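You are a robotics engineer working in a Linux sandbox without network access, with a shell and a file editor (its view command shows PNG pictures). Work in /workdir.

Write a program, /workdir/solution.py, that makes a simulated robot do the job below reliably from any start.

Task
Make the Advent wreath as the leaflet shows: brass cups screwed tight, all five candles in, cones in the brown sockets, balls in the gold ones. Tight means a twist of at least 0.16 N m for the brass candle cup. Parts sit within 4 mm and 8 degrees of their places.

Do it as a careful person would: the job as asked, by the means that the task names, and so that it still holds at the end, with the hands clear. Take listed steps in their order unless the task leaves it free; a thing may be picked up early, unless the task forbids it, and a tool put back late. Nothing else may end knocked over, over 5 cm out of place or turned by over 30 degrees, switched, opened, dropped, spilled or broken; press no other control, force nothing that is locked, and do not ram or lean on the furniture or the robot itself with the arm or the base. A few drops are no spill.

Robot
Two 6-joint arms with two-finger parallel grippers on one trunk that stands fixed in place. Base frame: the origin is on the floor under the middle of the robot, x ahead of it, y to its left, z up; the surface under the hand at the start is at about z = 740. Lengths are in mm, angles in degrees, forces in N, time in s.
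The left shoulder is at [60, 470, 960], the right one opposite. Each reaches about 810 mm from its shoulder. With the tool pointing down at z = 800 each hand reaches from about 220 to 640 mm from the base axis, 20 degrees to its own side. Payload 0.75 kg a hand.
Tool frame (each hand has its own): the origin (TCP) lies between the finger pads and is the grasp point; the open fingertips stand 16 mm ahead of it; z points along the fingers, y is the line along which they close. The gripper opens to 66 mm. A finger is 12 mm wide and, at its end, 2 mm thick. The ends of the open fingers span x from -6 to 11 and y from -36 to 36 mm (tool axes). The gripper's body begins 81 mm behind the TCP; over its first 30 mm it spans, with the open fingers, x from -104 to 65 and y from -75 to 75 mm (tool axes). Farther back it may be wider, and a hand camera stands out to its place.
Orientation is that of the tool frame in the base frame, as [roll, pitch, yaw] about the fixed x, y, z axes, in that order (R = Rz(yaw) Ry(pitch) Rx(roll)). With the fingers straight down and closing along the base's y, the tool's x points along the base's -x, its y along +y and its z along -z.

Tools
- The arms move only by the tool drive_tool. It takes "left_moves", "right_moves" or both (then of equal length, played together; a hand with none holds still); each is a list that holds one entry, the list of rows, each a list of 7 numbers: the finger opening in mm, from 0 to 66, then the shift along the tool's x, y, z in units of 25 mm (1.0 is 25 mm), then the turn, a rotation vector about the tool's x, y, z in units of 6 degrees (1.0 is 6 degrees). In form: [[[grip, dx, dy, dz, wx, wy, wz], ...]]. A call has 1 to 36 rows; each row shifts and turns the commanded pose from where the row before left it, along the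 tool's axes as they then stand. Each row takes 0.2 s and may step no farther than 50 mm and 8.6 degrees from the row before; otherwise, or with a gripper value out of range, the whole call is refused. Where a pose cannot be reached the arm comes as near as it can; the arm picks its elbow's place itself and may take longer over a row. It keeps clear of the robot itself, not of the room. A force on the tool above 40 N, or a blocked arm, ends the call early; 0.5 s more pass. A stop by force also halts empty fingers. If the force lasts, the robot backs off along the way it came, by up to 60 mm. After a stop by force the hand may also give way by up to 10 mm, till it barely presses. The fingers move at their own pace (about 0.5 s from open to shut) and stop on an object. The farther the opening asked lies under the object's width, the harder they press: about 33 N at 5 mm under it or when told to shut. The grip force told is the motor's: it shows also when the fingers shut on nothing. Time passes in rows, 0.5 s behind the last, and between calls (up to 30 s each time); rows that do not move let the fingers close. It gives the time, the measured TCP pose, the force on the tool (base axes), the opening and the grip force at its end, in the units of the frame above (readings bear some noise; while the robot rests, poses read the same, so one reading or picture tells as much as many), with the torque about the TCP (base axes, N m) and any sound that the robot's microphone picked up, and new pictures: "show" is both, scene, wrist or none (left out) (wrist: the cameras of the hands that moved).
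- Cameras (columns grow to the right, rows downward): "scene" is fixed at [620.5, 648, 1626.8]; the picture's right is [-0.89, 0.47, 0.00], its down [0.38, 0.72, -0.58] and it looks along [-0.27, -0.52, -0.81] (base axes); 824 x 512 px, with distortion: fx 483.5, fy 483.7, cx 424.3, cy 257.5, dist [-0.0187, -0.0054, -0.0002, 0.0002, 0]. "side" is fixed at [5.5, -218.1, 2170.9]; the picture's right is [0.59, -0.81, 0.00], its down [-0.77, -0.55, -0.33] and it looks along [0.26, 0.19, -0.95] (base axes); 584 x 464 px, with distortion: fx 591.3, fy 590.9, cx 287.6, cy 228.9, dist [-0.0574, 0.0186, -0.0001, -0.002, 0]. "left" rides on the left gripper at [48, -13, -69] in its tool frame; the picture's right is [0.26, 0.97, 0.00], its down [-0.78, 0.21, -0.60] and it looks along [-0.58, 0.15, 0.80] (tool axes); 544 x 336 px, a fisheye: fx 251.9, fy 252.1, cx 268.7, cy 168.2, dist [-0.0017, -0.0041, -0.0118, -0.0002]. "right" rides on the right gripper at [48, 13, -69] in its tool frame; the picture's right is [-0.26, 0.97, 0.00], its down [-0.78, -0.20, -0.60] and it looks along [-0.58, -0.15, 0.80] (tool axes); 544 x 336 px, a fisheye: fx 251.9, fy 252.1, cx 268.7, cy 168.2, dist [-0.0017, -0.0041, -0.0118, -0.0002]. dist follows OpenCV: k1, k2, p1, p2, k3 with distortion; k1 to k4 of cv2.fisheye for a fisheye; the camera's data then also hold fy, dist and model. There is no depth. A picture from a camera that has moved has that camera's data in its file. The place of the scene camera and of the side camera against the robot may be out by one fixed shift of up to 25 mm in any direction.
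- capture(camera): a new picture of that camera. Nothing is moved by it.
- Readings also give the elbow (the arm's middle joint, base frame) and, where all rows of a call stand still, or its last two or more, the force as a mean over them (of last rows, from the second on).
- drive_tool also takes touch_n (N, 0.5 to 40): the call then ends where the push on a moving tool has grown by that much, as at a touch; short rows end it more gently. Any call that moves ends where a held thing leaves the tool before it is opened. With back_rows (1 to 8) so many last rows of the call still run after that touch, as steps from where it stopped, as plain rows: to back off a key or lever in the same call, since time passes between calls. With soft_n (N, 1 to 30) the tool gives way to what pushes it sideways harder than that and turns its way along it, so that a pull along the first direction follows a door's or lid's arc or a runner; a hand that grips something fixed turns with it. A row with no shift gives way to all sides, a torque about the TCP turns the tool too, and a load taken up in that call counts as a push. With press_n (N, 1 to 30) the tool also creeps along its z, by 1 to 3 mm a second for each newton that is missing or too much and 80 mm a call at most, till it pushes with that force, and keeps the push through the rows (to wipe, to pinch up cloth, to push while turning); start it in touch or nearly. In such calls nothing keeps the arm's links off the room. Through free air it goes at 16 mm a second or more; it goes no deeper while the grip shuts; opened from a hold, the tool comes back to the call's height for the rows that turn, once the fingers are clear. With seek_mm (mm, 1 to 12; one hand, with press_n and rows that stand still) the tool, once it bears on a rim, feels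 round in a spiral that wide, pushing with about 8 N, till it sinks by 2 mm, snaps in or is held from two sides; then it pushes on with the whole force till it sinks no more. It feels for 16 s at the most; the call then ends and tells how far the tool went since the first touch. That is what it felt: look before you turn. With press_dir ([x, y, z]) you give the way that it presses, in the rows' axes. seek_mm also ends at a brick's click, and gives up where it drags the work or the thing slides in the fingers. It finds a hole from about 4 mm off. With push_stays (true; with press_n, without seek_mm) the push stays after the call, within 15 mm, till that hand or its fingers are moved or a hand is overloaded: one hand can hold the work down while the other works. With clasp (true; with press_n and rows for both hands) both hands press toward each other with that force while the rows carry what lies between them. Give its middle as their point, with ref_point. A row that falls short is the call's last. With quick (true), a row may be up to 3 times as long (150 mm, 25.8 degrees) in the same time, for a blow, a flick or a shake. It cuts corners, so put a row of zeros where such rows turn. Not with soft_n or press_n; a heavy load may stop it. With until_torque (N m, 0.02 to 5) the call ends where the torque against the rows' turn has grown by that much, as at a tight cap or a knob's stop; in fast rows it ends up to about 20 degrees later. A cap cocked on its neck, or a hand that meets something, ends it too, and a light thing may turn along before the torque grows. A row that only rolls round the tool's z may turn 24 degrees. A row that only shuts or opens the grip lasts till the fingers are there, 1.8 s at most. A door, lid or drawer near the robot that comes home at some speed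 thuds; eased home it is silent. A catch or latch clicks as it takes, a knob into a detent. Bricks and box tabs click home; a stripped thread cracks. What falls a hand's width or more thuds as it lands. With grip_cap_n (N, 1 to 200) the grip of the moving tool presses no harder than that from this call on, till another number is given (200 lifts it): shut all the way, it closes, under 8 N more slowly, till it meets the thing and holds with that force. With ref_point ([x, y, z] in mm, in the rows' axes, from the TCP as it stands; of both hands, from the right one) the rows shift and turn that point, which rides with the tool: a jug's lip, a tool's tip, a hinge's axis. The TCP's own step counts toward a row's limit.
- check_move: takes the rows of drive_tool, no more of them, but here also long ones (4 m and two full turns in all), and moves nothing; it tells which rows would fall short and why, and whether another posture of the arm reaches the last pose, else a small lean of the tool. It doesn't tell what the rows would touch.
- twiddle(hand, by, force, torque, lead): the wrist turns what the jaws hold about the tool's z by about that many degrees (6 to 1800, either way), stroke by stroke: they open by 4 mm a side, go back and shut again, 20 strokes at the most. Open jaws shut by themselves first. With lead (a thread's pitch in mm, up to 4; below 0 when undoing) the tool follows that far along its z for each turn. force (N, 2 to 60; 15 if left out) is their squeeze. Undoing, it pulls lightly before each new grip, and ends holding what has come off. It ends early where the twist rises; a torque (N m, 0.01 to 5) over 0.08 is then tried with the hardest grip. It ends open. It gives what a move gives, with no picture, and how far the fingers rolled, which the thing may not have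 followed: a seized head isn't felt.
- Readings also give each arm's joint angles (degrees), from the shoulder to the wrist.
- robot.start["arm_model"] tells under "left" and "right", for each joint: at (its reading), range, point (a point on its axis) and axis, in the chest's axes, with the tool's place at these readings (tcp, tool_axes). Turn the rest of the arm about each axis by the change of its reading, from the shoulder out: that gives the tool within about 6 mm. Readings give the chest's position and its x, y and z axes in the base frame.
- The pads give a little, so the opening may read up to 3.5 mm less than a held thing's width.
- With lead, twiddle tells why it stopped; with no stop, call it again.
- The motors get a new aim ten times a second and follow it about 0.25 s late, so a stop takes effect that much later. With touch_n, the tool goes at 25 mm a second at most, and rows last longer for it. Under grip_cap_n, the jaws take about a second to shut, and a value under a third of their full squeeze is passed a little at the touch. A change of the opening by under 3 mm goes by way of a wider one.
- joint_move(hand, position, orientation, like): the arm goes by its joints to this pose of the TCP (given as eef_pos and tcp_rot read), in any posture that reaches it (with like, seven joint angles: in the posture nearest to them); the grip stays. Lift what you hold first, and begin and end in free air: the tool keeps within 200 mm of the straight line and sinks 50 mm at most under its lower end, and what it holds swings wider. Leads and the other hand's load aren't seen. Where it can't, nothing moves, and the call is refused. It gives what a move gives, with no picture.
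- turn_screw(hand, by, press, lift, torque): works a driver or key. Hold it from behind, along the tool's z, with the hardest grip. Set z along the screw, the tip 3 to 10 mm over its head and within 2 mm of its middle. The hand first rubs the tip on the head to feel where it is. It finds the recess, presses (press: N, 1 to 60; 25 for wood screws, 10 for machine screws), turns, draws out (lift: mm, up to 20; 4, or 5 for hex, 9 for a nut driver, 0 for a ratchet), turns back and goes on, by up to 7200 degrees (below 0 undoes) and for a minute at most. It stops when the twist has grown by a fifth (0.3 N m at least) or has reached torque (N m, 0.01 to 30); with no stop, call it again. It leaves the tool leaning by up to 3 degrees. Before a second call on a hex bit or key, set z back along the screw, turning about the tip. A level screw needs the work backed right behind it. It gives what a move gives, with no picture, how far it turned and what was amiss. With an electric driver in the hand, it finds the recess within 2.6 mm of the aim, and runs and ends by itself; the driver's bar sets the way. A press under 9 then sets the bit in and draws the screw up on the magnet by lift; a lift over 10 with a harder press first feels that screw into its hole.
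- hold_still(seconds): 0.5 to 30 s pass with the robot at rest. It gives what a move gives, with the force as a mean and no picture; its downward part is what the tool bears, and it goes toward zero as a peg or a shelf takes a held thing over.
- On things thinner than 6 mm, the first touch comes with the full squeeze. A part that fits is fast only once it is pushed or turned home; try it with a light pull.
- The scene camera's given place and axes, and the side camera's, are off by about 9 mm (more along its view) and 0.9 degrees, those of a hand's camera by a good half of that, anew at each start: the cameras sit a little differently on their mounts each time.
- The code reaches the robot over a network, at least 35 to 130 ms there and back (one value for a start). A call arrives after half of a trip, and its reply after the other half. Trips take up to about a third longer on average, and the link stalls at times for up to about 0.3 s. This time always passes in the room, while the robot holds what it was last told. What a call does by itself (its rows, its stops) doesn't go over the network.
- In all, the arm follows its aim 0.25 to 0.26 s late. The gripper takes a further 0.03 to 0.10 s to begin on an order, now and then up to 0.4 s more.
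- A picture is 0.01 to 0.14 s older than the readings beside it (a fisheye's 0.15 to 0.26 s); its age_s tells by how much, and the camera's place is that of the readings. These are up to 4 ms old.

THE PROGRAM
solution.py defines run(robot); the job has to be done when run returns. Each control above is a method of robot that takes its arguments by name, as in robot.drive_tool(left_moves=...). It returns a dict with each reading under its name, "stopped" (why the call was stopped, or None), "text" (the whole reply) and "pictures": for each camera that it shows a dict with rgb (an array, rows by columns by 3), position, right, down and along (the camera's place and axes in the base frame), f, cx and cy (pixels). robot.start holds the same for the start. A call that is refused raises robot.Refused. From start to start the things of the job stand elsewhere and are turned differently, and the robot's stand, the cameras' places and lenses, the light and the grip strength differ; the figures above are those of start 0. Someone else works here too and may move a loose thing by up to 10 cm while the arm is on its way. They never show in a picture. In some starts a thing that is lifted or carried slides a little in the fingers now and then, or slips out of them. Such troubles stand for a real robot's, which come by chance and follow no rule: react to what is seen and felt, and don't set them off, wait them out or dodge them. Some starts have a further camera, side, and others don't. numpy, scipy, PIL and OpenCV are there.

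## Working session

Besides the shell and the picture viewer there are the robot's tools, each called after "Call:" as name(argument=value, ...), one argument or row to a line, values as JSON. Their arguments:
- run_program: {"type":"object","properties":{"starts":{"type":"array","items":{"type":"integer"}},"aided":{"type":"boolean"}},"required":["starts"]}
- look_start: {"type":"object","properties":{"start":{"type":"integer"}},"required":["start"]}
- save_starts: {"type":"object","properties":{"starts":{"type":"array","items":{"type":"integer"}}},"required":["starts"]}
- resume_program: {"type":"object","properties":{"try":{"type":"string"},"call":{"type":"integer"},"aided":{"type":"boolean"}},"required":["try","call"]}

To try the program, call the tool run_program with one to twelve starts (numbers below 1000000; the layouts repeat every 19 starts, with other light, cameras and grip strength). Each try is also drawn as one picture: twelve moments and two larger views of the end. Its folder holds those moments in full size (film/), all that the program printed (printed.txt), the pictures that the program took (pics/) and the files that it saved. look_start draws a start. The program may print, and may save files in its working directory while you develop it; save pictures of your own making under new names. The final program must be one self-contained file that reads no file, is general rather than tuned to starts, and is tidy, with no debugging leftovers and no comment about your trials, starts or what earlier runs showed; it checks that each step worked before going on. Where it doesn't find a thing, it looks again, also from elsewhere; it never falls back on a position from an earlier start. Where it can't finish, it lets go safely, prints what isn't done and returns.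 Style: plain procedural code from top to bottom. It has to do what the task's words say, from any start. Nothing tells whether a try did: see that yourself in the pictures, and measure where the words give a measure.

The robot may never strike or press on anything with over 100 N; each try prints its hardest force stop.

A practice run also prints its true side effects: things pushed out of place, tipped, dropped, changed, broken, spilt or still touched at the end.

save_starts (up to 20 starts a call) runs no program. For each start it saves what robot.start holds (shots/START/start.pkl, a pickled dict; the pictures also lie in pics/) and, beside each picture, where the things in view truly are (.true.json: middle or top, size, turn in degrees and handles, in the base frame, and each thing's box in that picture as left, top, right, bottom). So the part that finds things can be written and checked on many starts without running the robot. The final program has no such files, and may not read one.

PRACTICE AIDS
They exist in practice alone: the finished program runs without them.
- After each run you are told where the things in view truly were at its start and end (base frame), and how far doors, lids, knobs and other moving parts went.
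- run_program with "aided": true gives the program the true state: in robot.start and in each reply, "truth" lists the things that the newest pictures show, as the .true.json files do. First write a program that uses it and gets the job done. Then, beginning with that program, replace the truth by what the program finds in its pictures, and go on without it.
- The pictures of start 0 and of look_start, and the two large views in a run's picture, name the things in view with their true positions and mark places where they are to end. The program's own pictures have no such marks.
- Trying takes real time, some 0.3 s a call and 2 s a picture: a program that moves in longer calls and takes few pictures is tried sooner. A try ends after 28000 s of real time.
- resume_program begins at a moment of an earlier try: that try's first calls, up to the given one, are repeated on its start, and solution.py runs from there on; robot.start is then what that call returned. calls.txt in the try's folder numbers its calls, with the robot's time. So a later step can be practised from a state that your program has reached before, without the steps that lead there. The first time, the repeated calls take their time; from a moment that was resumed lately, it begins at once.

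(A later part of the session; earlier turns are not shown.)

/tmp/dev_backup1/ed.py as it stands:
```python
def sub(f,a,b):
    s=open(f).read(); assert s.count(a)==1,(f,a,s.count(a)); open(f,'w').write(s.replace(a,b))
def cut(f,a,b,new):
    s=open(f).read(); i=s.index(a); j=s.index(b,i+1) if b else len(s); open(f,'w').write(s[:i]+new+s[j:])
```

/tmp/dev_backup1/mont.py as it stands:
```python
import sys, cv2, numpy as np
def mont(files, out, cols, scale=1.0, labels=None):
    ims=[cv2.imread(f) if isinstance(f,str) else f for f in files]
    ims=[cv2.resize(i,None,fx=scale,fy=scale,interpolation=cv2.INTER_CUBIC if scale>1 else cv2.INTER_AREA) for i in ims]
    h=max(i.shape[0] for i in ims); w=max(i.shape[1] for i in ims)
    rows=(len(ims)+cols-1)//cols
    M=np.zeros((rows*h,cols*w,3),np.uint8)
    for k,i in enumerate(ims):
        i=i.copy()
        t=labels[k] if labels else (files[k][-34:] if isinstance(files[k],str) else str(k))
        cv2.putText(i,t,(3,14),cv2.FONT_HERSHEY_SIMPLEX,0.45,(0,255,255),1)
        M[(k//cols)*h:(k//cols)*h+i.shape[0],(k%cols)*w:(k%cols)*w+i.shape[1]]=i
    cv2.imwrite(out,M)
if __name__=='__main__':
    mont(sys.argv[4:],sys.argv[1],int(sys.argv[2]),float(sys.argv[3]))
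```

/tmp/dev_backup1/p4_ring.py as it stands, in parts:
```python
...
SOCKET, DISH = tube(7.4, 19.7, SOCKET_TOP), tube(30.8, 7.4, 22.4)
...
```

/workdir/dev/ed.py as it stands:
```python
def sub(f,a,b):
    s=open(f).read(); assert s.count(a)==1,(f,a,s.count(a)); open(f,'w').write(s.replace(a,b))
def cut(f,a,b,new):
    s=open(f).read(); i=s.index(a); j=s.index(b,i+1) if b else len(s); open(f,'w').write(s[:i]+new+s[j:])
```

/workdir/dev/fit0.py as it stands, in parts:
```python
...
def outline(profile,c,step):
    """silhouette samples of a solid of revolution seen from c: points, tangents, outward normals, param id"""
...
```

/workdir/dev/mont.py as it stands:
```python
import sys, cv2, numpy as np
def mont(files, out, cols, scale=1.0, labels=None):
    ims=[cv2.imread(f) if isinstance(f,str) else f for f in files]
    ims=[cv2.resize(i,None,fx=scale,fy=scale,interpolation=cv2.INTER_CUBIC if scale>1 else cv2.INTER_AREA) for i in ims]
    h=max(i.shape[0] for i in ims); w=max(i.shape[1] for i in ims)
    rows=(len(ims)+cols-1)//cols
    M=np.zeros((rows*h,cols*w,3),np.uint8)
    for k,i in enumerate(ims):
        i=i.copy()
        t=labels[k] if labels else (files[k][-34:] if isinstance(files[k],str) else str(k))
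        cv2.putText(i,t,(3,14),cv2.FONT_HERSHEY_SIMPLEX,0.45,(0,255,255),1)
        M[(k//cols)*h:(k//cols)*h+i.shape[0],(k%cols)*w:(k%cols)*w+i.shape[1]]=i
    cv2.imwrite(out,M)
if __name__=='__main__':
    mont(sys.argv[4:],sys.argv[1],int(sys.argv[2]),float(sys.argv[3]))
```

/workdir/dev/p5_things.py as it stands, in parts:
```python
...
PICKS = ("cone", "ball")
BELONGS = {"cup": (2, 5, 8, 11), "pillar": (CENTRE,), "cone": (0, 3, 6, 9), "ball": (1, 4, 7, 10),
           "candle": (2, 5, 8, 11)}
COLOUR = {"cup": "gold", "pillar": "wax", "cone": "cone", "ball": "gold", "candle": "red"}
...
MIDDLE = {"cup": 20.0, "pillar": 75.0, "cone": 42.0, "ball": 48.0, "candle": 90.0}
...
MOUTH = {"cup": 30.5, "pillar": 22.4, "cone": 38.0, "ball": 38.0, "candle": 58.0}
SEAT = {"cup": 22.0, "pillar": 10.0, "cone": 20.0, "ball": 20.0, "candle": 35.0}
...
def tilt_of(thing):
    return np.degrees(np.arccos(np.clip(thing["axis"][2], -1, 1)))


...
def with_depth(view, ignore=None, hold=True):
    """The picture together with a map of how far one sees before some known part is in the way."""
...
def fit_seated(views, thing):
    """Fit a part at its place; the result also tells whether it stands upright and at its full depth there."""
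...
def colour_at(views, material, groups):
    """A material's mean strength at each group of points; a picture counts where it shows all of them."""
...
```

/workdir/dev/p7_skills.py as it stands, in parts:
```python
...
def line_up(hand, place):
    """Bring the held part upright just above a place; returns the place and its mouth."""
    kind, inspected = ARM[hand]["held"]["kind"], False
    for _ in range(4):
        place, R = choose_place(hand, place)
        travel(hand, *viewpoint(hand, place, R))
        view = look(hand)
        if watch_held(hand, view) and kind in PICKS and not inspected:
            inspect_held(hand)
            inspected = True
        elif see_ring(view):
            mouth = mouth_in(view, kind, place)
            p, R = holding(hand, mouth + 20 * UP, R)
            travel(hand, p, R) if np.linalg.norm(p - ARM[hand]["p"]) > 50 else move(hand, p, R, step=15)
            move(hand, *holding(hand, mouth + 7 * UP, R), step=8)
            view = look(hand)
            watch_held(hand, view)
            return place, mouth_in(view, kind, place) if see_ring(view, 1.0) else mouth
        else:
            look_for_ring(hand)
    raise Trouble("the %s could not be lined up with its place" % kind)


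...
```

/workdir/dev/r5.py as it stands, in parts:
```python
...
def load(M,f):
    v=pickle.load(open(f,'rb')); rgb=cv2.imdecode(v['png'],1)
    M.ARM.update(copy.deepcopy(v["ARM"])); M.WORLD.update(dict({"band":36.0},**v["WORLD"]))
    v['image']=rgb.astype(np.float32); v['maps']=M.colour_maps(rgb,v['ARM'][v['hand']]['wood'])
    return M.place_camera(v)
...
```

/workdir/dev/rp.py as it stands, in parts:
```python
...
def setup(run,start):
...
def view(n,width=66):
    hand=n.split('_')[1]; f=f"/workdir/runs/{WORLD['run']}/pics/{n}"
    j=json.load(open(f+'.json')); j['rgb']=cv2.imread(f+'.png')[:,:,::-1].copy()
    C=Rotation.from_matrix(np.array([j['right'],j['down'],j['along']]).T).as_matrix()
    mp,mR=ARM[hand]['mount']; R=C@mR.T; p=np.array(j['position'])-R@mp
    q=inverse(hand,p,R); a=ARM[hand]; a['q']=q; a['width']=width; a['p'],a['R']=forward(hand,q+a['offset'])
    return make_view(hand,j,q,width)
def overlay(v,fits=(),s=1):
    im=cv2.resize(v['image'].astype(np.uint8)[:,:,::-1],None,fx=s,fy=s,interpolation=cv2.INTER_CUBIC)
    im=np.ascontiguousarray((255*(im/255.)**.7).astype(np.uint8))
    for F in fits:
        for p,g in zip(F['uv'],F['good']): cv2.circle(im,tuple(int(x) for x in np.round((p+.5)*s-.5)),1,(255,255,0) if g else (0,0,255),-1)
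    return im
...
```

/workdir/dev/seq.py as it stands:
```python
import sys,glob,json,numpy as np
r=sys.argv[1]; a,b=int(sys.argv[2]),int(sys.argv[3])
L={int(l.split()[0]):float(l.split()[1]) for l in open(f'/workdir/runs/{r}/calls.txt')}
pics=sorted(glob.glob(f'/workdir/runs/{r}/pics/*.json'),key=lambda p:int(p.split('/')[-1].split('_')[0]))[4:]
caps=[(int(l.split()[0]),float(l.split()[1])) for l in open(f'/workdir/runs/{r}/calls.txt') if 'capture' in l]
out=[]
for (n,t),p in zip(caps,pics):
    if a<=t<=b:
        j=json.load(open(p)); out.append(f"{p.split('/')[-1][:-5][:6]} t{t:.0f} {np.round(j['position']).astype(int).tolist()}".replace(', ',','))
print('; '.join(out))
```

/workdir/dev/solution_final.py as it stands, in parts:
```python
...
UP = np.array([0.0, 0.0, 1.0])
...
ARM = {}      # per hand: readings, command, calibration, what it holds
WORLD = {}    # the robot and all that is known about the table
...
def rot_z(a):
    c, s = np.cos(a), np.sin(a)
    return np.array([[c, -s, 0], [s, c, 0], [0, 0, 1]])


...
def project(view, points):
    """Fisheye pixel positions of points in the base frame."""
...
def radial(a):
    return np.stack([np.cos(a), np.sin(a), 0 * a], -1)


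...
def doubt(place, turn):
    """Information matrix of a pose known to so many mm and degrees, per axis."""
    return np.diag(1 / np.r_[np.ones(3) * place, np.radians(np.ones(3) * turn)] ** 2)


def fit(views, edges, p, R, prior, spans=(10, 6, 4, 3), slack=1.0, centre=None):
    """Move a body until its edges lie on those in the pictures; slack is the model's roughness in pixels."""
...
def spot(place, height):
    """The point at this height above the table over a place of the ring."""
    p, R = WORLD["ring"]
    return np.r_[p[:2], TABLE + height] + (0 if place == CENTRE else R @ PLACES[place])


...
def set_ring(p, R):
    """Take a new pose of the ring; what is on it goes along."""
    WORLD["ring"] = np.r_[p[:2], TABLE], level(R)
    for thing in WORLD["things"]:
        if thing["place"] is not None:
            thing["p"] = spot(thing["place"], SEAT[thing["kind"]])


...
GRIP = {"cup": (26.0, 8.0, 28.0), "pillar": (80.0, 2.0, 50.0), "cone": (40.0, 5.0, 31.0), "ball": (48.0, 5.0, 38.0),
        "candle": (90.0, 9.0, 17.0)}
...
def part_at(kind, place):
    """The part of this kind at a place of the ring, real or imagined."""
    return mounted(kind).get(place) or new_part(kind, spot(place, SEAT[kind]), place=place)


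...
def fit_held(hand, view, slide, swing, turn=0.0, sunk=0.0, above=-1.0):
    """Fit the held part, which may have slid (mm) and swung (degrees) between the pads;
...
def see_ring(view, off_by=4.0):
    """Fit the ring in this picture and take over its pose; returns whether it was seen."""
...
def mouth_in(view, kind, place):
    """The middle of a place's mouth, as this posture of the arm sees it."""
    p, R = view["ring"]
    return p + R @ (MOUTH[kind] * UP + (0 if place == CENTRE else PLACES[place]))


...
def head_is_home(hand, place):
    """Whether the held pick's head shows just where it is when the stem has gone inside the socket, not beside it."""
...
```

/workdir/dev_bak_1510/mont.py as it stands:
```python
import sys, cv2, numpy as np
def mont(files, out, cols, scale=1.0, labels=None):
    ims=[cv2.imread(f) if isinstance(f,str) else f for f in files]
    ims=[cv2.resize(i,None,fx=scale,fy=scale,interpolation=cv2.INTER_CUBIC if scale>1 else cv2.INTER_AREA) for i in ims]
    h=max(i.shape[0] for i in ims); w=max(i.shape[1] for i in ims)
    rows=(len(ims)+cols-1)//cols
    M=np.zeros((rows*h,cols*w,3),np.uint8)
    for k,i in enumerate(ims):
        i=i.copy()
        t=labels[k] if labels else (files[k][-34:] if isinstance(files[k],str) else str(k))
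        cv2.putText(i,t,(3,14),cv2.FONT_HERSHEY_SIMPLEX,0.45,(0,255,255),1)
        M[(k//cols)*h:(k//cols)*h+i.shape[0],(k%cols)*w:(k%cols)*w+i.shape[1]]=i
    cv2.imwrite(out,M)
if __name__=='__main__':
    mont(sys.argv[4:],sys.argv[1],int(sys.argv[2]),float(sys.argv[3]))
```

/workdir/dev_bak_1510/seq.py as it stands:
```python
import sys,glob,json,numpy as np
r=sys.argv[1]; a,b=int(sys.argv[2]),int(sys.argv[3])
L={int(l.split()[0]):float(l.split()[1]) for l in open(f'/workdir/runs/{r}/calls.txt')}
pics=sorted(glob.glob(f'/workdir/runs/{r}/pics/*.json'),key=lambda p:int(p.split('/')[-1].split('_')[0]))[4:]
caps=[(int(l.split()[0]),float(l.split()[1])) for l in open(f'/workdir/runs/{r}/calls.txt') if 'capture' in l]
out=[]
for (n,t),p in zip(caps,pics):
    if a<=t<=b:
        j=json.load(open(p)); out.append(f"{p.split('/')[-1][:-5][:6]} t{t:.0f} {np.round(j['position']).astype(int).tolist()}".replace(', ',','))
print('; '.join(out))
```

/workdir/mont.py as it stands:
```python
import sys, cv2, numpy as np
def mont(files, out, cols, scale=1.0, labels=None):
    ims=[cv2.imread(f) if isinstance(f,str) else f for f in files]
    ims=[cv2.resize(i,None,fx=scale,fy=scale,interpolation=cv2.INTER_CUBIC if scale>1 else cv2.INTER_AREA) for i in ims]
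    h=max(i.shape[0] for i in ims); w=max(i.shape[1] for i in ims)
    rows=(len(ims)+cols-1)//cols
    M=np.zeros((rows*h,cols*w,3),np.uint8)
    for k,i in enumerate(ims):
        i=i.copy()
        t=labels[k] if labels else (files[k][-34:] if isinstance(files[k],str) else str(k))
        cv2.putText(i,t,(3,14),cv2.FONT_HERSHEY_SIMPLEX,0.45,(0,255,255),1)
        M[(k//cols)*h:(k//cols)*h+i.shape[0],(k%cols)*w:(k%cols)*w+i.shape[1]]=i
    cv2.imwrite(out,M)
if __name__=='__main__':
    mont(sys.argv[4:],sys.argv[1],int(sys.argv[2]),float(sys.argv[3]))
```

View /workdir/v/m1.png

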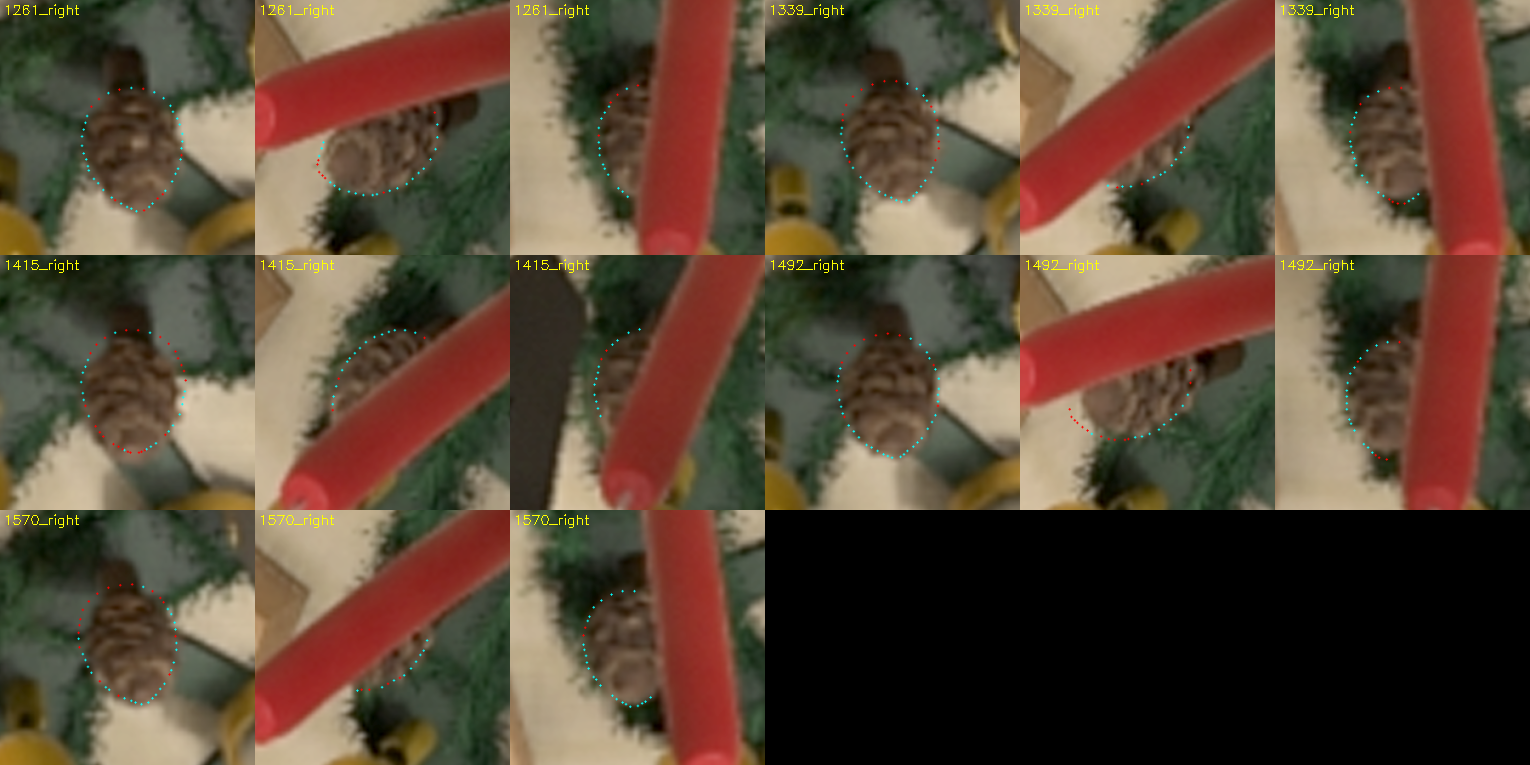

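```bash
cd /workdir/dev; grep -n "leaned" p*.py; cat > r20.py <<'E'
from rp import *
import io,contextlib,time
np.set_printoptions(precision=2,suppress=True,linewidth=200)
out=[]
for d in sorted(sum([glob.glob(f'/workdir/runs/{r}_*') for r in sys.argv[2:]],[]))[int(sys.argv[1])::2]:
    s=int(d.split('start')[1])
    with contextlib.redirect_stdout(io.StringIO()): pics=setup(d.split('/')[-1],s)
    WORLD['things']=[dict(part_at(k,p),home=True) for k in BELONGS for p in BELONGS[k]]
    V=[view(n) for n in pics[-14:]]; R0=WORLD['ring']
    Vr=[with_depth(v) for v in V[:3]+V[7:10]]
    f=max((fit(Vr,ring_edges,R0[0],rot_z(np.radians(a))@R0[1],doubt([10,10,2],[1,1,4]),(12,8,5,3)) for a in (-8,0,8,16)),key=lambda f:f['count']); set_ring(f['p'],f['R']); ring=WORLD['ring']
    WORLD['things']=[dict(part_at(k,p),home=True) for k in ('cup','pillar') for p in BELONGS[k]]
    P=np.array([json.load(open(f'{d}/pics/{n}.json'))['position'] for n in pics]); H=[n.split('_')[1] for n in pics]; N=[int(n.split('_')[0]) for n in pics]
    for i in range(34,len(pics)-3):
        if not(H[i]==H[i-1] and N[i]-N[i-1]>6 and 17<P[i-1,2]-P[i,2]<34 and np.linalg.norm((P[i]-P[i-1])[:2])<10): continue
        hand=H[i]; ARM[hand]['held']=None; set_ring(*ring); v=view(pics[i],30); p,R=v['tool']; head=p+5.7*R[:,2]
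        place=min(range(12),key=lambda k:np.linalg.norm((spot(k,0)-head)[:2]))
        if place%3==2 or np.linalg.norm((spot(place,0)-head)[:2])>15: continue
        kind=PICKS[place%3]; ax=R.T@UP; W=GRIP[kind][2]-4
        ARM[hand]['held']={'kind':kind,'axis':ax,'p':np.array([0,0,5.7])-GRIP[kind][0]*ax,'angle':0}
        see_ring(view(pics[i-1],W),4); v=view(pics[i],W)
        home=head_is_home(hand,place) if 0 else None
        found = max((fit_held(hand, v, 3.0, 10.0, turn, above=23) for turn in (0, -20, 20)), key=lambda f: f["count"])
        seen=see_ring(v,1.5); v.setdefault('ring',WORLD['ring']); mouth=mouth_in(v,kind,place)
        off=found["p"] + MIDDLE[kind] * (found["axis"] - UP) - mouth + 18 * UP
        toward=np.arctan2(*(v['c']-mouth)[1::-1])
        face=mouth+7.4*radial(toward+np.arcsin(np.arange(-4,4.1,2)/7.4))[:,None]-np.arange(2,11,2.)[:,None]*UP
        g=colour_at([v],'green',face)
        print(s,pics[i][:6],kind,place,'ring',int(seen),'off %.1f share %.2f'%(np.hypot(*off[:2]),found['share']),'green %.2f'%g.max(),flush=True)
        c=(project(v,mouth-5*UP)*2).astype(int); im=overlay(v,[{'uv':project(v,face.reshape(-1,3))[[0,4,20,24]],'good':[1]*4}],2); im=cv2.copyMakeBorder(im,200,200,200,200,0)
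        cv2.imwrite(f'/workdir/v/hh/{s}_{pics[i][:6]}.png',im[max(0,c[1]+100):max(0,c[1]+100)+200,c[0]+100:c[0]+300])
E
mkdir -p ../v/hh; OMP_NUM_THREADS=1 python3 r20.py 0 032 033 038 > lg0.txt 2>&1 & OMP_NUM_THREADS=1 python3 r20.py 1 032 033 038 > lg1.txt 2>&1; wait; cat lg0.txt lg1.txt > lgB.txt; wc -l lgB.txt; sort -k12 -n -r lgB.txt | head -14; echo; awk '$6==0 || $8>3 || $10<0.6' lgB.txt
```

```text
p4_ring.py:188:                  "step": None, "surveys": 0, "failures": [], "fell short": [], "leaned": [], "refuted": []})
p5_things.py:352:                if kind == "candle" and tilt_of(outline) > 2.8 and WORLD["leaned"].count(place) < 2:
p5_things.py:353:                    WORLD["leaned"].append(place)
347 lgB.txt
420 1014_r cone 0 ring 1 off 3.7 share 0.80 green 0.90
999331 972_le ball 7 ring 1 off 3.6 share 0.76 green 0.00
999331 931_le ball 1 ring 1 off 2.7 share 0.88 green 0.00
999331 896_le ball 10 ring 1 off 2.6 share 0.85 green 0.00
999331 861_le cone 6 ring 1 off 1.2 share 0.89 green 0.00
999331 826_le cone 3 ring 1 off 0.4 share 0.88 green 0.00
999331 794_le cone 9 ring 1 off 0.8 share 0.90 green 0.00
999331 759_ri cone 0 ring 1 off 1.8 share 0.95 green 0.00
999331 724_le cone 3 ring 1 off 0.7 share 0.89 green 0.00
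999331 1009_l ball 4 ring 1 off 1.1 share 0.88 green 0.00
777001 924_le ball 4 ring 1 off 2.3 share 0.77 green 0.00
777001 891_le ball 7 ring 1 off 2.4 share 0.72 green 0.00
777001 850_le ball 1 ring 1 off 0.7 share 0.83 green 0.00
777001 814_ri ball 10 ring 1 off 1.7 share 0.76 green 0.00

400 788_ri ball 10 ring 1 off 3.6 share 0.71 green 0.00
400 945_le ball 4 ring 0 off 6.2 share 0.42 green 0.00
402 836_le cone 3 ring 1 off 3.1 share 0.75 green 0.00
402 1074_l ball 7 ring 0 off 0.7 share 0.80 green 0.00
404 563_ri cone 9 ring 1 off 3.6 share 0.84 green 0.00
404 645_ri cone 0 ring 1 off 4.9 share 0.85 green 0.00
404 723_le cone 3 ring 1 off 3.1 share 0.88 green 0.00
404 758_ri ball 10 ring 1 off 4.1 share 0.89 green 0.00
410 557_ri cone 9 ring 1 off 3.5 share 0.72 green 0.00
410 772_le cone 3 ring 1 off 5.0 share 0.87 green 0.00
250420 1200_l ball 10 ring 1 off 3.8 share 0.81 green 0.00
5003 825_le cone 6 ring 1 off 3.5 share 0.88 green 0.00
420 1014_r cone 0 ring 1 off 3.7 share 0.80 green 0.90
422 676_le cone 6 ring 1 off 3.8 share 0.82 green 0.00
422 877_le ball 7 ring 1 off 3.1 share 0.74 green 0.00
426 542_ri cone 9 ring 1 off 4.3 share 0.82 green 0.00
428 676_le cone 3 ring 1 off 3.1 share 0.88 green 0.00
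428 707_le cone 6 ring 1 off 3.9 share 0.80 green 0.00
430 1103_r cone 9 ring 1 off 3.7 share 0.72 green 0.00
401 626_ri cone 9 ring 1 off 3.3 share 0.78 green 0.00
405 746_le cone 3 ring 1 off 4.0 share 0.73 green 0.00
407 710_ri cone 0 ring 1 off 1.3 share 0.42 green 0.00
407 1031_l ball 4 ring 0 off 1.5 share 0.78 green 0.00
411 687_ri cone 9 ring 1 off 3.2 share 0.80 green 0.00
412 589_ri cone 9 ring 1 off 3.3 share 0.94 green 0.00
418 794_ri ball 10 ring 1 off 3.4 share 0.51 green 0.00
418 818_ri ball 10 ring 1 off 3.3 share 0.51 green 0.00
61234 782_ri ball 10 ring 1 off 3.7 share 0.85 green 0.00
999331 972_le ball 7 ring 1 off 3.6 share 0.76 green 0.00
421 789_ri cone 9 ring 1 off 5.1 share 0.87 green 0.00
421 865_ri cone 0 ring 1 off 3.3 share 0.81 green 0.00
421 942_le cone 3 ring 1 off 4.9 share 0.63 green 0.00
423 883_ri cone 0 ring 1 off 5.5 share 0.85 green 0.00
425 913_le ball 7 ring 1 off 4.1 share 0.75 green 0.00
429 535_ri cone 9 ring 1 off 3.7 share 0.89 green 0.00
429 771_le ball 1 ring 1 off 3.4 share 0.84 green 0.00
431 614_ri cone 9 ring 1 off 4.7 share 0.82 green 0.00
```

```bash
cd /workdir/dev; grep -n -A12 "^def head_is_home" p7_skills.py; sed -n 336,360p p5_things.py; python3 seq.py 038_start420 1425 1560; echo; python3 seq.py 038_start427 100 1000; echo; python3 seq.py 038_start430 1130 1480
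```

```text
298:def head_is_home(hand, place):
299-    """Whether the held pick's head shows just where it is when the stem has gone inside the socket, not beside it."""
300-    view, kind = look(hand), ARM[hand]["held"]["kind"]
301-    found = max((fit_held(hand, view, 3.0, 10.0, turn, above=23) for turn in (0, -20, 20)), key=lambda f: f["count"])
302-    if not see_ring(view, 1.5):
303-        return True
304-    off = found["p"] + MIDDLE[kind] * (found["axis"] - UP) - mouth_in(view, kind, place) + (MOUTH[kind] - SEAT[kind]) * UP
305-    DEBUG('head', kind, view, found, off, tilt_of(found), tilt_of(held_part(hand)))
306-    return found["share"] > 0.56 and np.hypot(off[0], off[1]) < 4
307-
308-
309-def is_in(hand, mouth, depth):
310-    """Whether the held part has gone to the bottom of the hole at this mouth."""
def list_seated(views):
    """Check every place of the ring for its part. One that has tipped there is a loose part,
    and a candle that leans in its cup is to be set in anew."""
    WORLD["things"] = [t for t in WORLD["things"] if t["place"] is not None]
    seated = []
    for kind, places in BELONGS.items():
        for place in places:
            known = mounted(kind).get(place)
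            thing = known or new_part(kind, spot(place, SEAT[kind]), place=place)
            near = [with_depth(view, thing) for view in nearest_views(views, thing)]
            outline = fit_seated(near, thing)
            thing["share"] = outline["share"]
            DEBUG('seated?', kind, place, known is not None, outline, likelihood(views, thing), outline['off'], tilt_of(outline))
            surely = thing["home"] and (kind == "cup" or (outline["share"] > 0.7 and outline["count"] > 40))
            if surely or likelihood(views, thing) > (0.08 if known else 0.3):
                thing["home"] &= kind == "cup" or outline["sits"]
                if kind == "candle" and tilt_of(outline) > 2.8 and WORLD["leaned"].count(place) < 2:
                    WORLD["leaned"].append(place)
                    thing["home"] = False
                leaning = None if thing["home"] else fit_leaning(near, thing, outline)
                seated.append(new_part(kind, leaning["p"], leaning["axis"]) if leaning and tilt_of(leaning) > 10 else thing)
    WORLD["things"] = []
    for thing in seated:
        explain(views, thing)

1128_r t1427 [319,-141,886]; 1131_r t1432 [494,-105,888]; 1135_r t1436 [494,-106,866]; 1145_r t1448 [289,-302,858]; 1148_r t1454 [490,-104,884]; 1152_r t1458 [494,-106,865]; 1160_r t1469 [290,-303,858]; 1163_r t1475 [491,-106,883]; 1167_r t1478 [493,-106,862]; 1176_r t1489 [292,-303,856]; 1179_r t1496 [488,-104,878]; 1183_r t1499 [492,-109,860]; 1194_r t1513 [294,-302,853]; 1197_r t1520 [490,-109,877]; 1201_r t1523 [492,-109,855]; 1212_r t1537 [293,-305,852]; 1215_r t1542 [520,-137,874]; 1219_r t1545 [520,-137,853]; 1234_r t1557 [523,-134,831]

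101_ri t102 [255,-96,1069]; 104_ri t105 [220,-171,1064]; 108_ri t108 [235,-175,1071]; 112_ri t113 [367,-385,1067]; 115_ri t118 [426,-430,1074]; 119_ri t122 [264,-422,1070]; 122_ri t124 [213,-438,1077]; 127_ri t137 [271,-268,881]; 130_ri t140 [269,-268,843]; 136_ri t144 [273,-266,887]; 139_ri t148 [291,-106,901]; 143_ri t151 [281,-128,877]; 152_ri t158 [281,-128,867]; 158_ri t162 [284,-126,908]; 161_ri t164 [280,-130,904]; 164_ri t166 [280,-132,870]; 192_ri t230 [285,-136,907]; 195_ri t232 [284,-138,871]; 217_ri t251 [274,-125,905]; 220_ri t254 [273,-127,867]; 233_ri t271 [284,-137,906]; 236_ri t273 [284,-136,870]; 252_ri t286 [281,-126,890]; 256_ri t292 [586,-407,881]; 260_ri t296 [589,-402,848]; 267_ri t302 [589,-402,885]; 270_ri t306 [453,-85,899]; 275_ri t309 [435,-94,878]; 281_ri t313 [435,-95,864]; 286_ri t318 [439,-94,906]; 289_ri t320 [437,-96,897]; 292_ri t322 [437,-95,865]; 321_ri t386 [447,-126,909]; 324_ri t388 [445,-128,870]; 344_ri t405 [443,-115,886]; 352_ri t414 [227,-109,1068]; 355_ri t416 [188,-184,1066]; 358_ri t420 [216,-186,1070]; 361_ri t425 [337,-397,1068]; 365_ri t430 [410,-448,1074]; 368_ri t434 [241,-430,1071]; 371_ri t437 [197,-450,1077]; 375_le t444 [224,107,1064]; 378_le t446 [189,180,1065]; 381_le t450 [212,185,1073]; 385_le t454 [336,394,1064]; 388_le t459 [411,449,1078]; 391_le t464 [241,427,1069]; 394_le t467 [196,444,1078]; 399_ri t482 [436,-121,902]; 402_ri t484 [438,-122,868]; 414_ri t501 [443,-129,906]; 417_ri t504 [444,-130,870]; 437_ri t521 [440,-112,886]; 444_ri t530 [278,-78,1068]; 447_ri t533 [238,-158,1067]; 451_ri t536 [246,-162,1073]; 454_ri t541 [390,-366,1069]; 457_ri t546 [430,-414,1078]; 460_ri t550 [279,-414,1072]; 463_ri t553 [225,-427,1078]; 467_le t558 [278,80,1073]; 470_le t561 [238,156,1063]; 474_le t564 [245,162,1072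]; 477_le t569 [392,364,1066]; 480_le t574 [431,415,1078]; 483_le t578 [280,410,1070]; 486_le t580 [223,423,1078]; 491_ri t598 [438,-123,902]; 494_ri t600 [438,-123,868]; 507_ri t618 [442,-130,908]; 510_ri t620 [442,-131,870]; 533_ri t640 [437,-114,883]; 536_ri t647 [372,31,876]; 539_ri t649 [372,30,846]; 558_ri t669 [349,-14,867]; 561_ri t671 [354,-8,880]; 564_ri t674 [354,-8,848]; 577_ri t689 [375,-50,870]; 580_ri t697 [283,-495,880]; 584_ri t700 [282,-492,848]; 590_ri t705 [284,-493,893]; 593_ri t710 [269,10,900]; 597_ri t714 [272,11,877]; 605_ri t720 [272,12,868]; 610_ri t724 [272,12,905]; 613_ri t727 [271,10,899]; 616_ri t729 [271,8,869]; 644_ri t795 [277,5,907]; 647_ri t798 [275,7,869]; 667_ri t816 [266,24,888]; 670_ri t824 [400,-398,882]; 673_ri t826 [400,-397,844]; 679_ri t831 [402,-397,890]; 682_ri t837 [323,-125,901]; 686_ri t840 [306,-146,878]; 694_ri t846 [308,-146,871]; 698_ri t850 [323,-125,902]; 702_ri t853 [308,-146,879]; 707_ri t857 [308,-146,870]; 712_ri t861 [309,-144,909]; 715_ri t863 [306,-149,902]; 718_ri t865 [307,-151,868]; 744_ri t931 [311,-157,909]; 747_ri t934 [305,-158,872]; 763_ri t949 [301,-147,890]; 766_ri t955 [433,-43,888]; 769_ri t958 [434,-41,860]; 783_ri t974 [385,-55,875]; 787_ri t977 [387,-51,884]; 790_ri t979 [390,-52,854]; 802_ri t994 [353,-22,873]

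953_le t1136 [302,-65,852]; 958_le t1140 [295,-41,895]; 961_le t1147 [285,508,890]; 964_le t1149 [288,486,841]; 973_le t1156 [292,486,888]; 976_le t1162 [326,91,907]; 980_le t1165 [327,91,889]; 989_le t1171 [328,88,865]; 994_le t1176 [324,102,913]; 998_ri t1187 [466,-529,992]; 1002_r t1190 [482,-517,909]; 1008_r t1200 [286,-51,982]; 1012_r t1203 [290,-46,965]; 1025_r t1214 [288,-47,1029]; 1032_r t1220 [272,-75,1068]; 1035_r t1223 [231,-154,1067]; 1038_r t1226 [242,-157,1074]; 1041_r t1230 [387,-362,1066]; 1044_r t1235 [435,-408,1080]; 1047_r t1239 [276,-404,1069]; 1050_r t1241 [224,-416,1076]; 1054_l t1247 [276,80,1077]; 1057_l t1250 [237,157,1062]; 1060_l t1253 [246,163,1077]; 1063_l t1258 [386,366,1068]; 1066_l t1262 [431,416,1084]; 1069_l t1266 [275,407,1071]; 1072_l t1269 [222,418,1080]; 1077_r t1281 [419,-272,909]; 1081_r t1284 [424,-248,857]; 1086_r t1289 [425,-248,897]; 1089_r t1295 [377,-175,898]; 1093_r t1298 [375,-176,877]; 1103_r t1305 [379,-175,854]; 1108_r t1310 [360,-178,912]; 1112_l t1318 [284,55,1021]; 1115_l t1321 [295,41,936]; 1122_l t1328 [294,39,985]; 1126_l t1331 [295,39,961]; 1140_l t1343 [290,47,1020]; 1144_l t1348 [271,77,1005]; 1147_l t1351 [286,52,925]; 1153_l t1357 [443,92,978]; 1157_l t1360 [436,91,953]; 1176_l t1376 [416,110,1008]; 1180_r t1384 [434,-480,973]; 1184_r t1388 [467,-459,895]; 1190_r t1397 [451,-212,1017]; 1194_r t1401 [497,-156,955]; 1213_r t1417 [488,-170,1018]; 1217_r t1421 [462,-417,993]; 1220_r t1424 [474,-404,908]; 1227_r t1434 [287,-46,985]; 1231_r t1437 [291,-45,966]; 1248_r t1451 [289,-47,1024]; 1251_r t1456 [451,-330,990]; 1254_r t1459 [461,-323,907]; 1261_r t1466 [332,-198,983]; 1265_r t1469 [338,-197,964]; 1277_r t1480 [338,-196,1028]
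```

```bash
cd /workdir/dev; cat > e21.py <<'E'
from ed import *
sub('p7_skills.py','''def head_is_home(hand, place):
''','''def stem_shows(view, mouth):
    """Whether a green stem stands in front of the socket with this mouth."""
    facing = np.arctan2(*(view["c"] - mouth)[1::-1]) + np.radians([-32, -16, 0, 16, 32])
    wall = mouth + SOCKET[1][0] * radial(facing)[:, None] - np.outer([2, 4, 6, 8, 10], UP)
    return colour_at([view], "green", wall).max() > 0.5


def head_is_home(hand, place):
''')
sub('p7_skills.py','''    off = found["p"] + MIDDLE[kind] * (found["axis"] - UP) - mouth_in(view, kind, place) + (MOUTH[kind] - SEAT[kind]) * UP
''','''    mouth = mouth_in(view, kind, place)
    off = found["p"] + MIDDLE[kind] * (found["axis"] - UP) - mouth + (MOUTH[kind] - SEAT[kind]) * UP
''')
sub('p7_skills.py','''np.hypot(off[0], off[1]) < 4
''','''np.hypot(off[0], off[1]) < 4 and not stem_shows(view, mouth)
''')
sub('p4_ring.py','"leaned": []','"doubted": []')
sub('p5_things.py','''                thing["home"] &= kind == "cup" or outline["sits"]
                if kind == "candle" and tilt_of(outline) > 2.8 and WORLD["leaned"].count(place) < 2:
                    WORLD["leaned"].append(place)
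''','''                amiss = not outline["sits"] or (kind == "candle" and tilt_of(outline) > 2.8)
                if amiss and thing["home"] and kind != "cup" and WORLD["doubted"].count((kind, place)) < 2:
                    WORLD["doubted"].append((kind, place))
''')
sub('p5_things.py','''    and a candle that leans in its cup is to be set in anew."""''','''    and one that seems to lean or stand proud is to be set in anew, twice at the most."""''')
E
python3 e21.py; python3 final.py
cat > r21.py <<'E'
from rp import *
np.set_printoptions(precision=1,suppress=True,linewidth=200)
ims=[];lab=[]
def ringat(v):
    R0=WORLD['ring']
    f=max((fit([with_depth(v)],ring_edges,R0[0]+[dx,dy,0],rot_z(np.radians(a))@R0[1],doubt([10,10,2],[1,1,4]),(24,12,8,5,3)) for a in range(0,90,10) for dx in (-8,8) for dy in (-8,8)),key=lambda f:f['count']); set_ring(f['p'],f['R'])
pics=setup('038_start427',427)
WORLD['things']=[]
ringat(view('270_right',26))
for n in (344,437,533):
    v=view(f'{n}_right',50); p=v['tool'][0]
    place=min(BELONGS['cup'],key=lambda k:np.linalg.norm((spot(k,0)-p)[:2])); t=dict(part_at('cup',place),home=True); WORLD['things']=[t]
    s=see_ring(v,8); F=fit([with_depth(v)],ring_edges,*WORLD['ring'],doubt(1,1),(3,)); f=fit_seated([with_depth(v,t)],t); print(n,s,WORLD['ring'][0],f['share'],f['sits'],f['off'],tilt_of(f))
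    ims.append(overlay(v,[F,f])); lab.append(f'427 {n}')
pics=setup('038_start430',430)
WORLD['things']=[dict(part_at(k,p),home=True) for k in BELONGS for p in BELONGS[k] if k!='candle']
ringat(view('1008_right',15))
for n in (1002,1008,1012):
    ims.append(overlay(view(f'{n}_right',15))); lab.append(f'430 {n}')
v=view('1025_right',39); p=v['tool'][0]
place=min(BELONGS['cup'],key=lambda k:np.linalg.norm((spot(k,0)-p)[:2])); t=part_at('candle',place); WORLD['things'].append(t)
s=see_ring(v,4); f=fit_seated([with_depth(v,t)],t); print(s,f['share'],f['sits'],f['off'],tilt_of(f))
ims.append(overlay(v,[f])); lab.append('430 1025')
for n in ('1032_right','1112_left'):
    ims.append(overlay(view(n))); lab.append(f'430 {n}')
mont(ims,'/workdir/v/m1.png',3,.95,lab)
E
python3 r21.py
```

```text
unused globals []
2240 lines; longest 126
misfit 0.5926072978552858
344 True [405.6  -8.3 740. ] 0.8604651162790697 True [-1.6 -0.9  3.8] 1.824796123750459
437 True [404.6  -9.9 740. ] 0.8333333333333334 True [-1.4 -0.6  3.6] 1.5855072432241106
533 True [402.8 -10.3 740. ] 0.8682170542635659 True [-1.2 -0.4  3.4] 1.6654669388704135
misfit 0.392650085288638
True 0.3793103448275862 True [-0.4  0.6 -0.2] 0.41530872712949485
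```

View /workdir/v/m1.png

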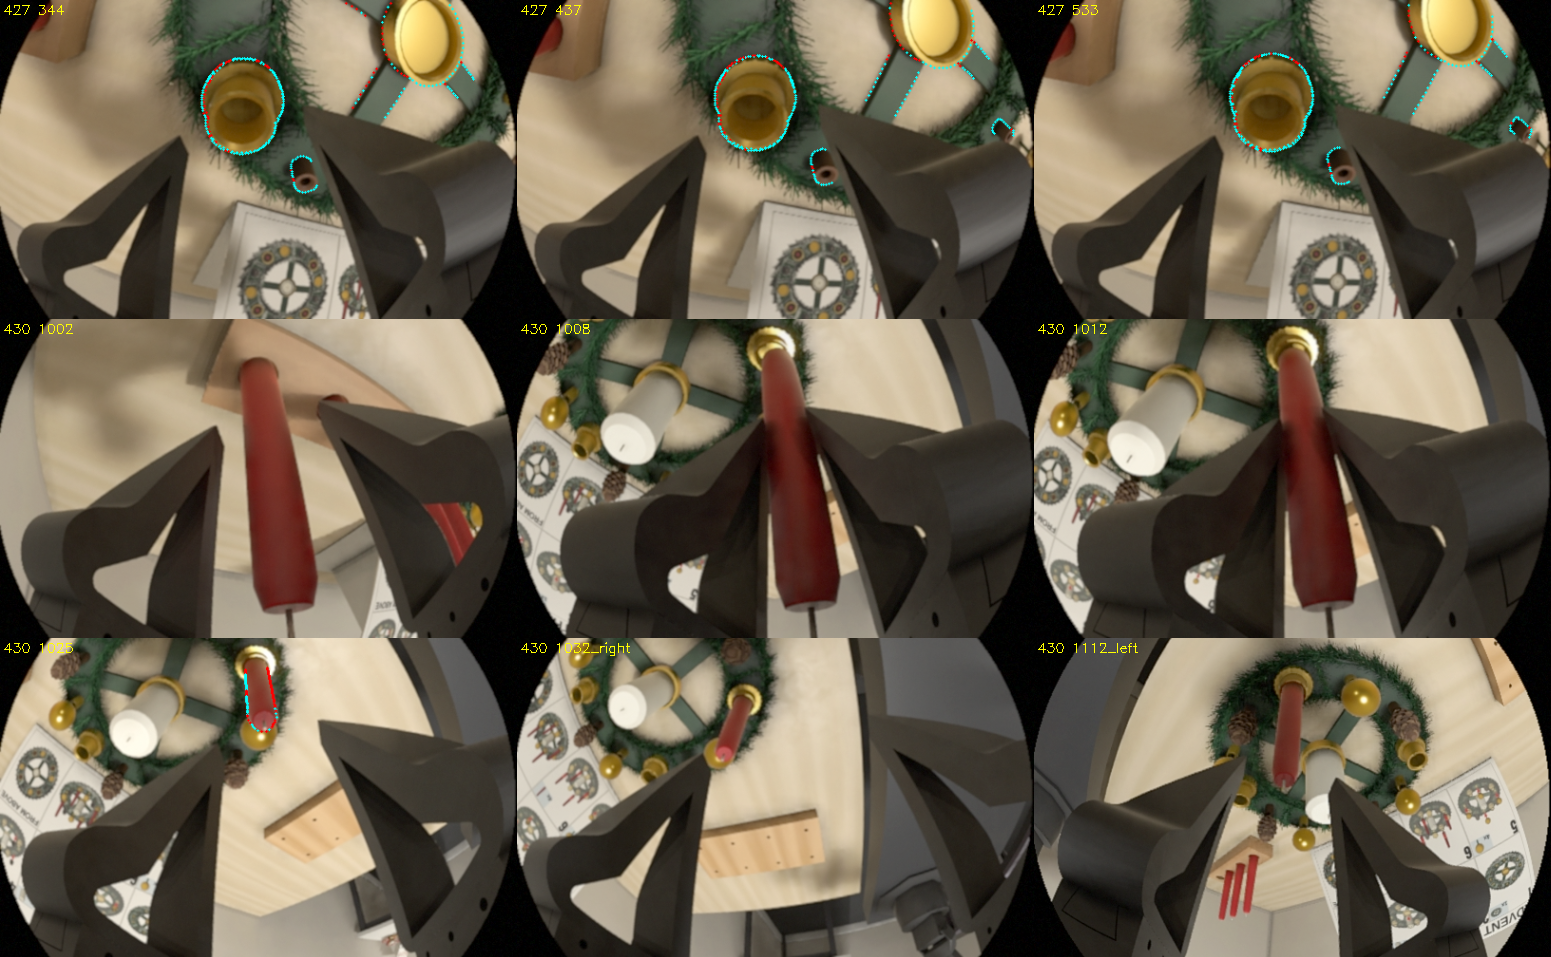

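```bash
cd /workdir/dev; cat > r22.py <<'E'
from rp import *
import io,contextlib,time
np.set_printoptions(precision=1,suppress=True,linewidth=200)
for d in sorted(sum([glob.glob(f'/workdir/runs/{r}_*') for r in sys.argv[2:]],[]))[int(sys.argv[1])::2]:
    s=int(d.split('start')[1])
    with contextlib.redirect_stdout(io.StringIO()): pics=setup(d.split('/')[-1],s)
    WORLD['things']=[dict(part_at(k,p),home=True) for k in BELONGS for p in BELONGS[k]]
    V=[view(n) for n in pics[-14:]]; R0=WORLD['ring']
    Vr=[with_depth(v) for v in V[:3]+V[7:10]]
    f=max((fit(Vr,ring_edges,R0[0],rot_z(np.radians(a))@R0[1],doubt([10,10,2],[1,1,4]),(12,8,5,3)) for a in (-8,0,8,16)),key=lambda f:f['count']); set_ring(f['p'],f['R']); ring=WORLD['ring']
    P=np.array([json.load(open(f'{d}/pics/{n}.json'))['position'] for n in pics]); H=[n.split('_')[1] for n in pics]; N=[int(n.split('_')[0]) for n in pics]
    for i in range(34,len(pics)-3):
        if not(H[i]==H[i-1] and N[i]-N[i-1]>8 and 935<P[i-1,2]<975 and 35<P[i,2]-P[i-1,2]<75 and np.linalg.norm((P[i]-P[i-1])[:2])<45): continue
        WORLD['things']=[dict(part_at(k,p),home=True) for k in BELONGS for p in BELONGS[k] if k!='candle']
        set_ring(*ring); v=view(pics[i],39); p,R=v['tool']; head=p+80*R[:,2]
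        place=min(BELONGS['cup'],key=lambda k:np.linalg.norm((spot(k,0)-head)[:2]))
        if np.linalg.norm((spot(place,0)-head)[:2])>25: continue
        t=part_at('candle',place); WORLD['things'].append(t); see_ring(v,4); o=[]
        for m in ('red','rose'):
            COLOUR['candle']=m; f=fit_seated([with_depth(v,t)],t); o.append('%.2f %d %.1f %.1f'%(f['share'],f['sits'],np.hypot(*f['off'][:2]),tilt_of(f)))
        # an empty cup, for comparison
        COLOUR['candle']='red'
        print(s,pics[i][:6],*o,flush=True)
E
OMP_NUM_THREADS=1 python3 r22.py 0 032 033 038 > lg0.txt 2>&1 & OMP_NUM_THREADS=1 python3 r22.py 1 032 033 038 > lg1.txt 2>&1; wait; cat lg0.txt lg1.txt > lgC.txt; wc -l lgC.txt; sort -k3 -n lgC.txt | head -12; echo; sort -k7 -n lgC.txt | head -8; python3 seq.py 038_start423 100 1080
```

```text
171 lgC.txt
430 1025_r 0.37 1 0.6 0.3 0.58 1 2.0 1.5
416 1436_r 0.41 1 1.0 0.4 0.62 1 1.8 1.6
405 1012_l 0.44 1 1.4 1.2 0.94 1 3.2 1.2
423 1291_r 0.47 1 2.1 1.0 0.76 1 2.4 2.1
403 1220_r 0.50 1 0.3 0.6 0.54 1 0.7 0.4
413 1112_r 0.50 1 0.2 0.6 0.69 1 2.2 1.1
411 1213_r 0.52 1 0.6 1.1 0.31 1 2.5 1.1
420 1842_r 0.53 1 2.7 0.9 0.54 1 1.8 0.7
421 1132_r 0.54 1 1.3 0.4 0.76 1 1.8 1.6
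403 1124_r 0.57 1 0.4 0.6 0.65 1 2.1 0.7
409 959_le 0.57 1 1.4 1.6 0.92 1 2.7 1.6
414 939_le 0.58 1 0.8 0.6 0.90 1 1.0 0.8

411 1213_r 0.52 1 0.6 1.1 0.31 1 2.5 1.1
427 1385_r 0.81 1 2.6 0.8 0.46 1 0.4 0.9
403 1220_r 0.50 1 0.3 0.6 0.54 1 0.7 0.4
420 1842_r 0.53 1 2.7 0.9 0.54 1 1.8 0.7
430 1025_r 0.37 1 0.6 0.3 0.58 1 2.0 1.5
416 1335_r 0.78 1 1.5 2.1 0.59 1 2.0 0.6
416 1436_r 0.41 1 1.0 0.4 0.62 1 1.8 1.6
420 1951_r 0.70 1 0.6 0.3 0.62 1 2.0 1.0
100_ri t102 [255,-98,1080]; 103_ri t105 [216,-169,1065]; 107_ri t108 [237,-170,1080]; 110_ri t112 [362,-382,1063]; 114_ri t117 [431,-434,1085]; 118_ri t120 [261,-410,1071]; 121_ri t123 [215,-422,1079]; 126_le t143 [271,149,882]; 131_ri t153 [357,-572,884]; 135_ri t156 [360,-572,847]; 141_ri t160 [362,-572,890]; 144_ri t166 [306,-23,909]; 149_ri t169 [296,-45,885]; 159_ri t177 [296,-46,872]; 165_ri t181 [296,-45,912]; 168_ri t183 [294,-46,907]; 171_ri t185 [292,-44,877]; 204_ri t249 [294,-42,924]; 209_ri t256 [571,-477,887]; 213_ri t259 [574,-471,852]; 220_ri t266 [572,-470,889]; 224_ri t272 [291,-188,907]; 228_ri t275 [276,-206,883]; 233_ri t278 [276,-206,873]; 238_ri t283 [278,-205,912]; 241_ri t285 [274,-205,906]; 245_ri t287 [274,-206,871]; 274_ri t346 [274,-202,918]; 278_ri t350 [266,-331,884]; 281_ri t353 [264,-331,848]; 285_ri t356 [263,-331,894]; 288_ri t361 [463,-205,909]; 293_ri t364 [449,-220,891]; 298_ri t367 [450,-220,882]; 302_ri t371 [468,-196,914]; 306_ri t374 [447,-209,889]; 311_ri t378 [446,-209,882]; 315_ri t381 [468,-196,914]; 320_ri t384 [447,-208,888]; 325_ri t388 [446,-209,882]; 329_ri t391 [467,-196,914]; 333_ri t394 [446,-209,891]; 338_ri t398 [446,-209,883]; 342_ri t401 [468,-195,914]; 347_ri t404 [446,-209,891]; 356_ri t411 [446,-209,882]; 364_ri t420 [238,-301,885]; 380_ri t436 [227,-108,1070]; 383_ri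 t438 [187,-178,1070]; 386_ri t442 [219,-179,1081]; 389_ri t446 [327,-390,1067]; 393_ri t451 [418,-452,1087]; 396_ri t455 [240,-416,1072]; 399_ri t458 [201,-434,1080]; 403_le t465 [225,104,1064]; 406_le t467 [186,175,1064]; 409_le t471 [216,179,1073]; 413_le t475 [334,389,1064]; 416_le t480 [416,445,1078]; 419_le t484 [243,420,1069]; 422_le t487 [203,440,1075]; 427_ri t503 [369,-353,882]; 430_ri t505 [368,-354,848]; 435_ri t510 [369,-353,889]; 438_ri t513 [463,-205,907]; 442_ri t516 [445,-222,883]; 452_ri t524 [446,-222,870]; 457_ri t528 [448,-220,908]; 461_ri t530 [444,-220,905]; 465_ri t533 [445,-220,876]; 493_ri t596 [444,-214,922]; 497_ri t602 [426,-150,884]; 500_ri t605 [425,-153,852]; 520_ri t625 [373,-136,874]; 523_ri t630 [234,-300,882]; 530_ri t639 [280,-83,1071]; 533_ri t641 [235,-157,1068]; 536_ri t644 [248,-160,1079]; 539_ri t649 [384,-369,1064]; 542_ri t654 [434,-418,1085]; 546_ri t657 [275,-403,1069]; 549_ri t660 [221,-413,1079]; 553_le t665 [276,75,1071]; 556_le t668 [235,152,1065]; 559_le t671 [246,156,1074]; 562_le t675 [392,361,1063]; 565_le t680 [436,411,1078]; 568_le t684 [280,404,1068]; 571_le t687 [226,416,1076]; 576_ri t705 [243,-358,883]; 579_ri t707 [244,-360,848]; 584_ri t712 [246,-359,892]; 587_ri t717 [498,-148,910]; 591_ri t720 [474,-152,886]; 600_ri t727 [474,-152,874]; 605_ri t731 [476,-151,912]; 608_ri t733 [472,-150,907]; 611_ri t735 [475,-149,875]; 641_ri t800 [478,-167,927]; 645_ri t806 [376,-69,888]; 648_ri t808 [376,-73,859]; 664_ri t826 [364,-107,878]; 667_ri t828 [366,-101,888]; 670_ri t830 [367,-100,858]; 691_ri t851 [380,-133,879]; 698_ri t859 [256,-94,1068]; 701_ri t861 [216,-168,1071]; 704_ri t864 [236,-170,1081]; 707_ri t869 [360,-382,1065]; 710_ri t874 [430,-434,1086]; 714_ri t877 [260,-410,1070]; 717_ri t880 [215,-421,1080];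 721_le t885 [256,94,1076]; 724_le t888 [215,163,1060]; 727_le t891 [235,168,1072]; 730_le t896 [367,376,1063]; 733_le t901 [429,428,1079]; 736_le t904 [266,413,1068]; 739_le t907 [217,428,1075]; 744_ri t924 [256,-570,945]; 748_ri t927 [259,-571,891]; 753_ri t931 [261,-569,936]; 756_ri t937 [367,-122,940]; 760_ri t940 [371,-122,922]; 772_ri t950 [373,-120,958]; 775_ri t954 [345,0,879]; 779_ri t957 [353,31,824]; 784_ri t962 [354,33,865]; 787_ri t968 [407,-301,886]; 791_ri t971 [406,-300,868]; 802_ri t978 [405,-298,844]; 807_ri t983 [411,-326,900]; 811_le t995 [446,284,891]; 814_le t998 [464,296,834]; 819_le t1002 [465,296,876]; 822_le t1006 [358,74,899]; 826_le t1009 [358,74,879]; 838_le t1018 [359,72,855]; 843_le t1023 [348,87,911]; 848_ri t1035 [355,-43,914]; 851_ri t1037 [367,-26,859]; 857_ri t1043 [368,-24,899]; 860_ri t1049 [283,-332,869]; 863_ri t1055 [483,-150,902]; 866_ri t1060 [300,-321,866]; 869_ri t1066 [486,-149,900]; 873_ri t1069 [486,-145,881]; 883_ri t1077 [488,-143,858]
```

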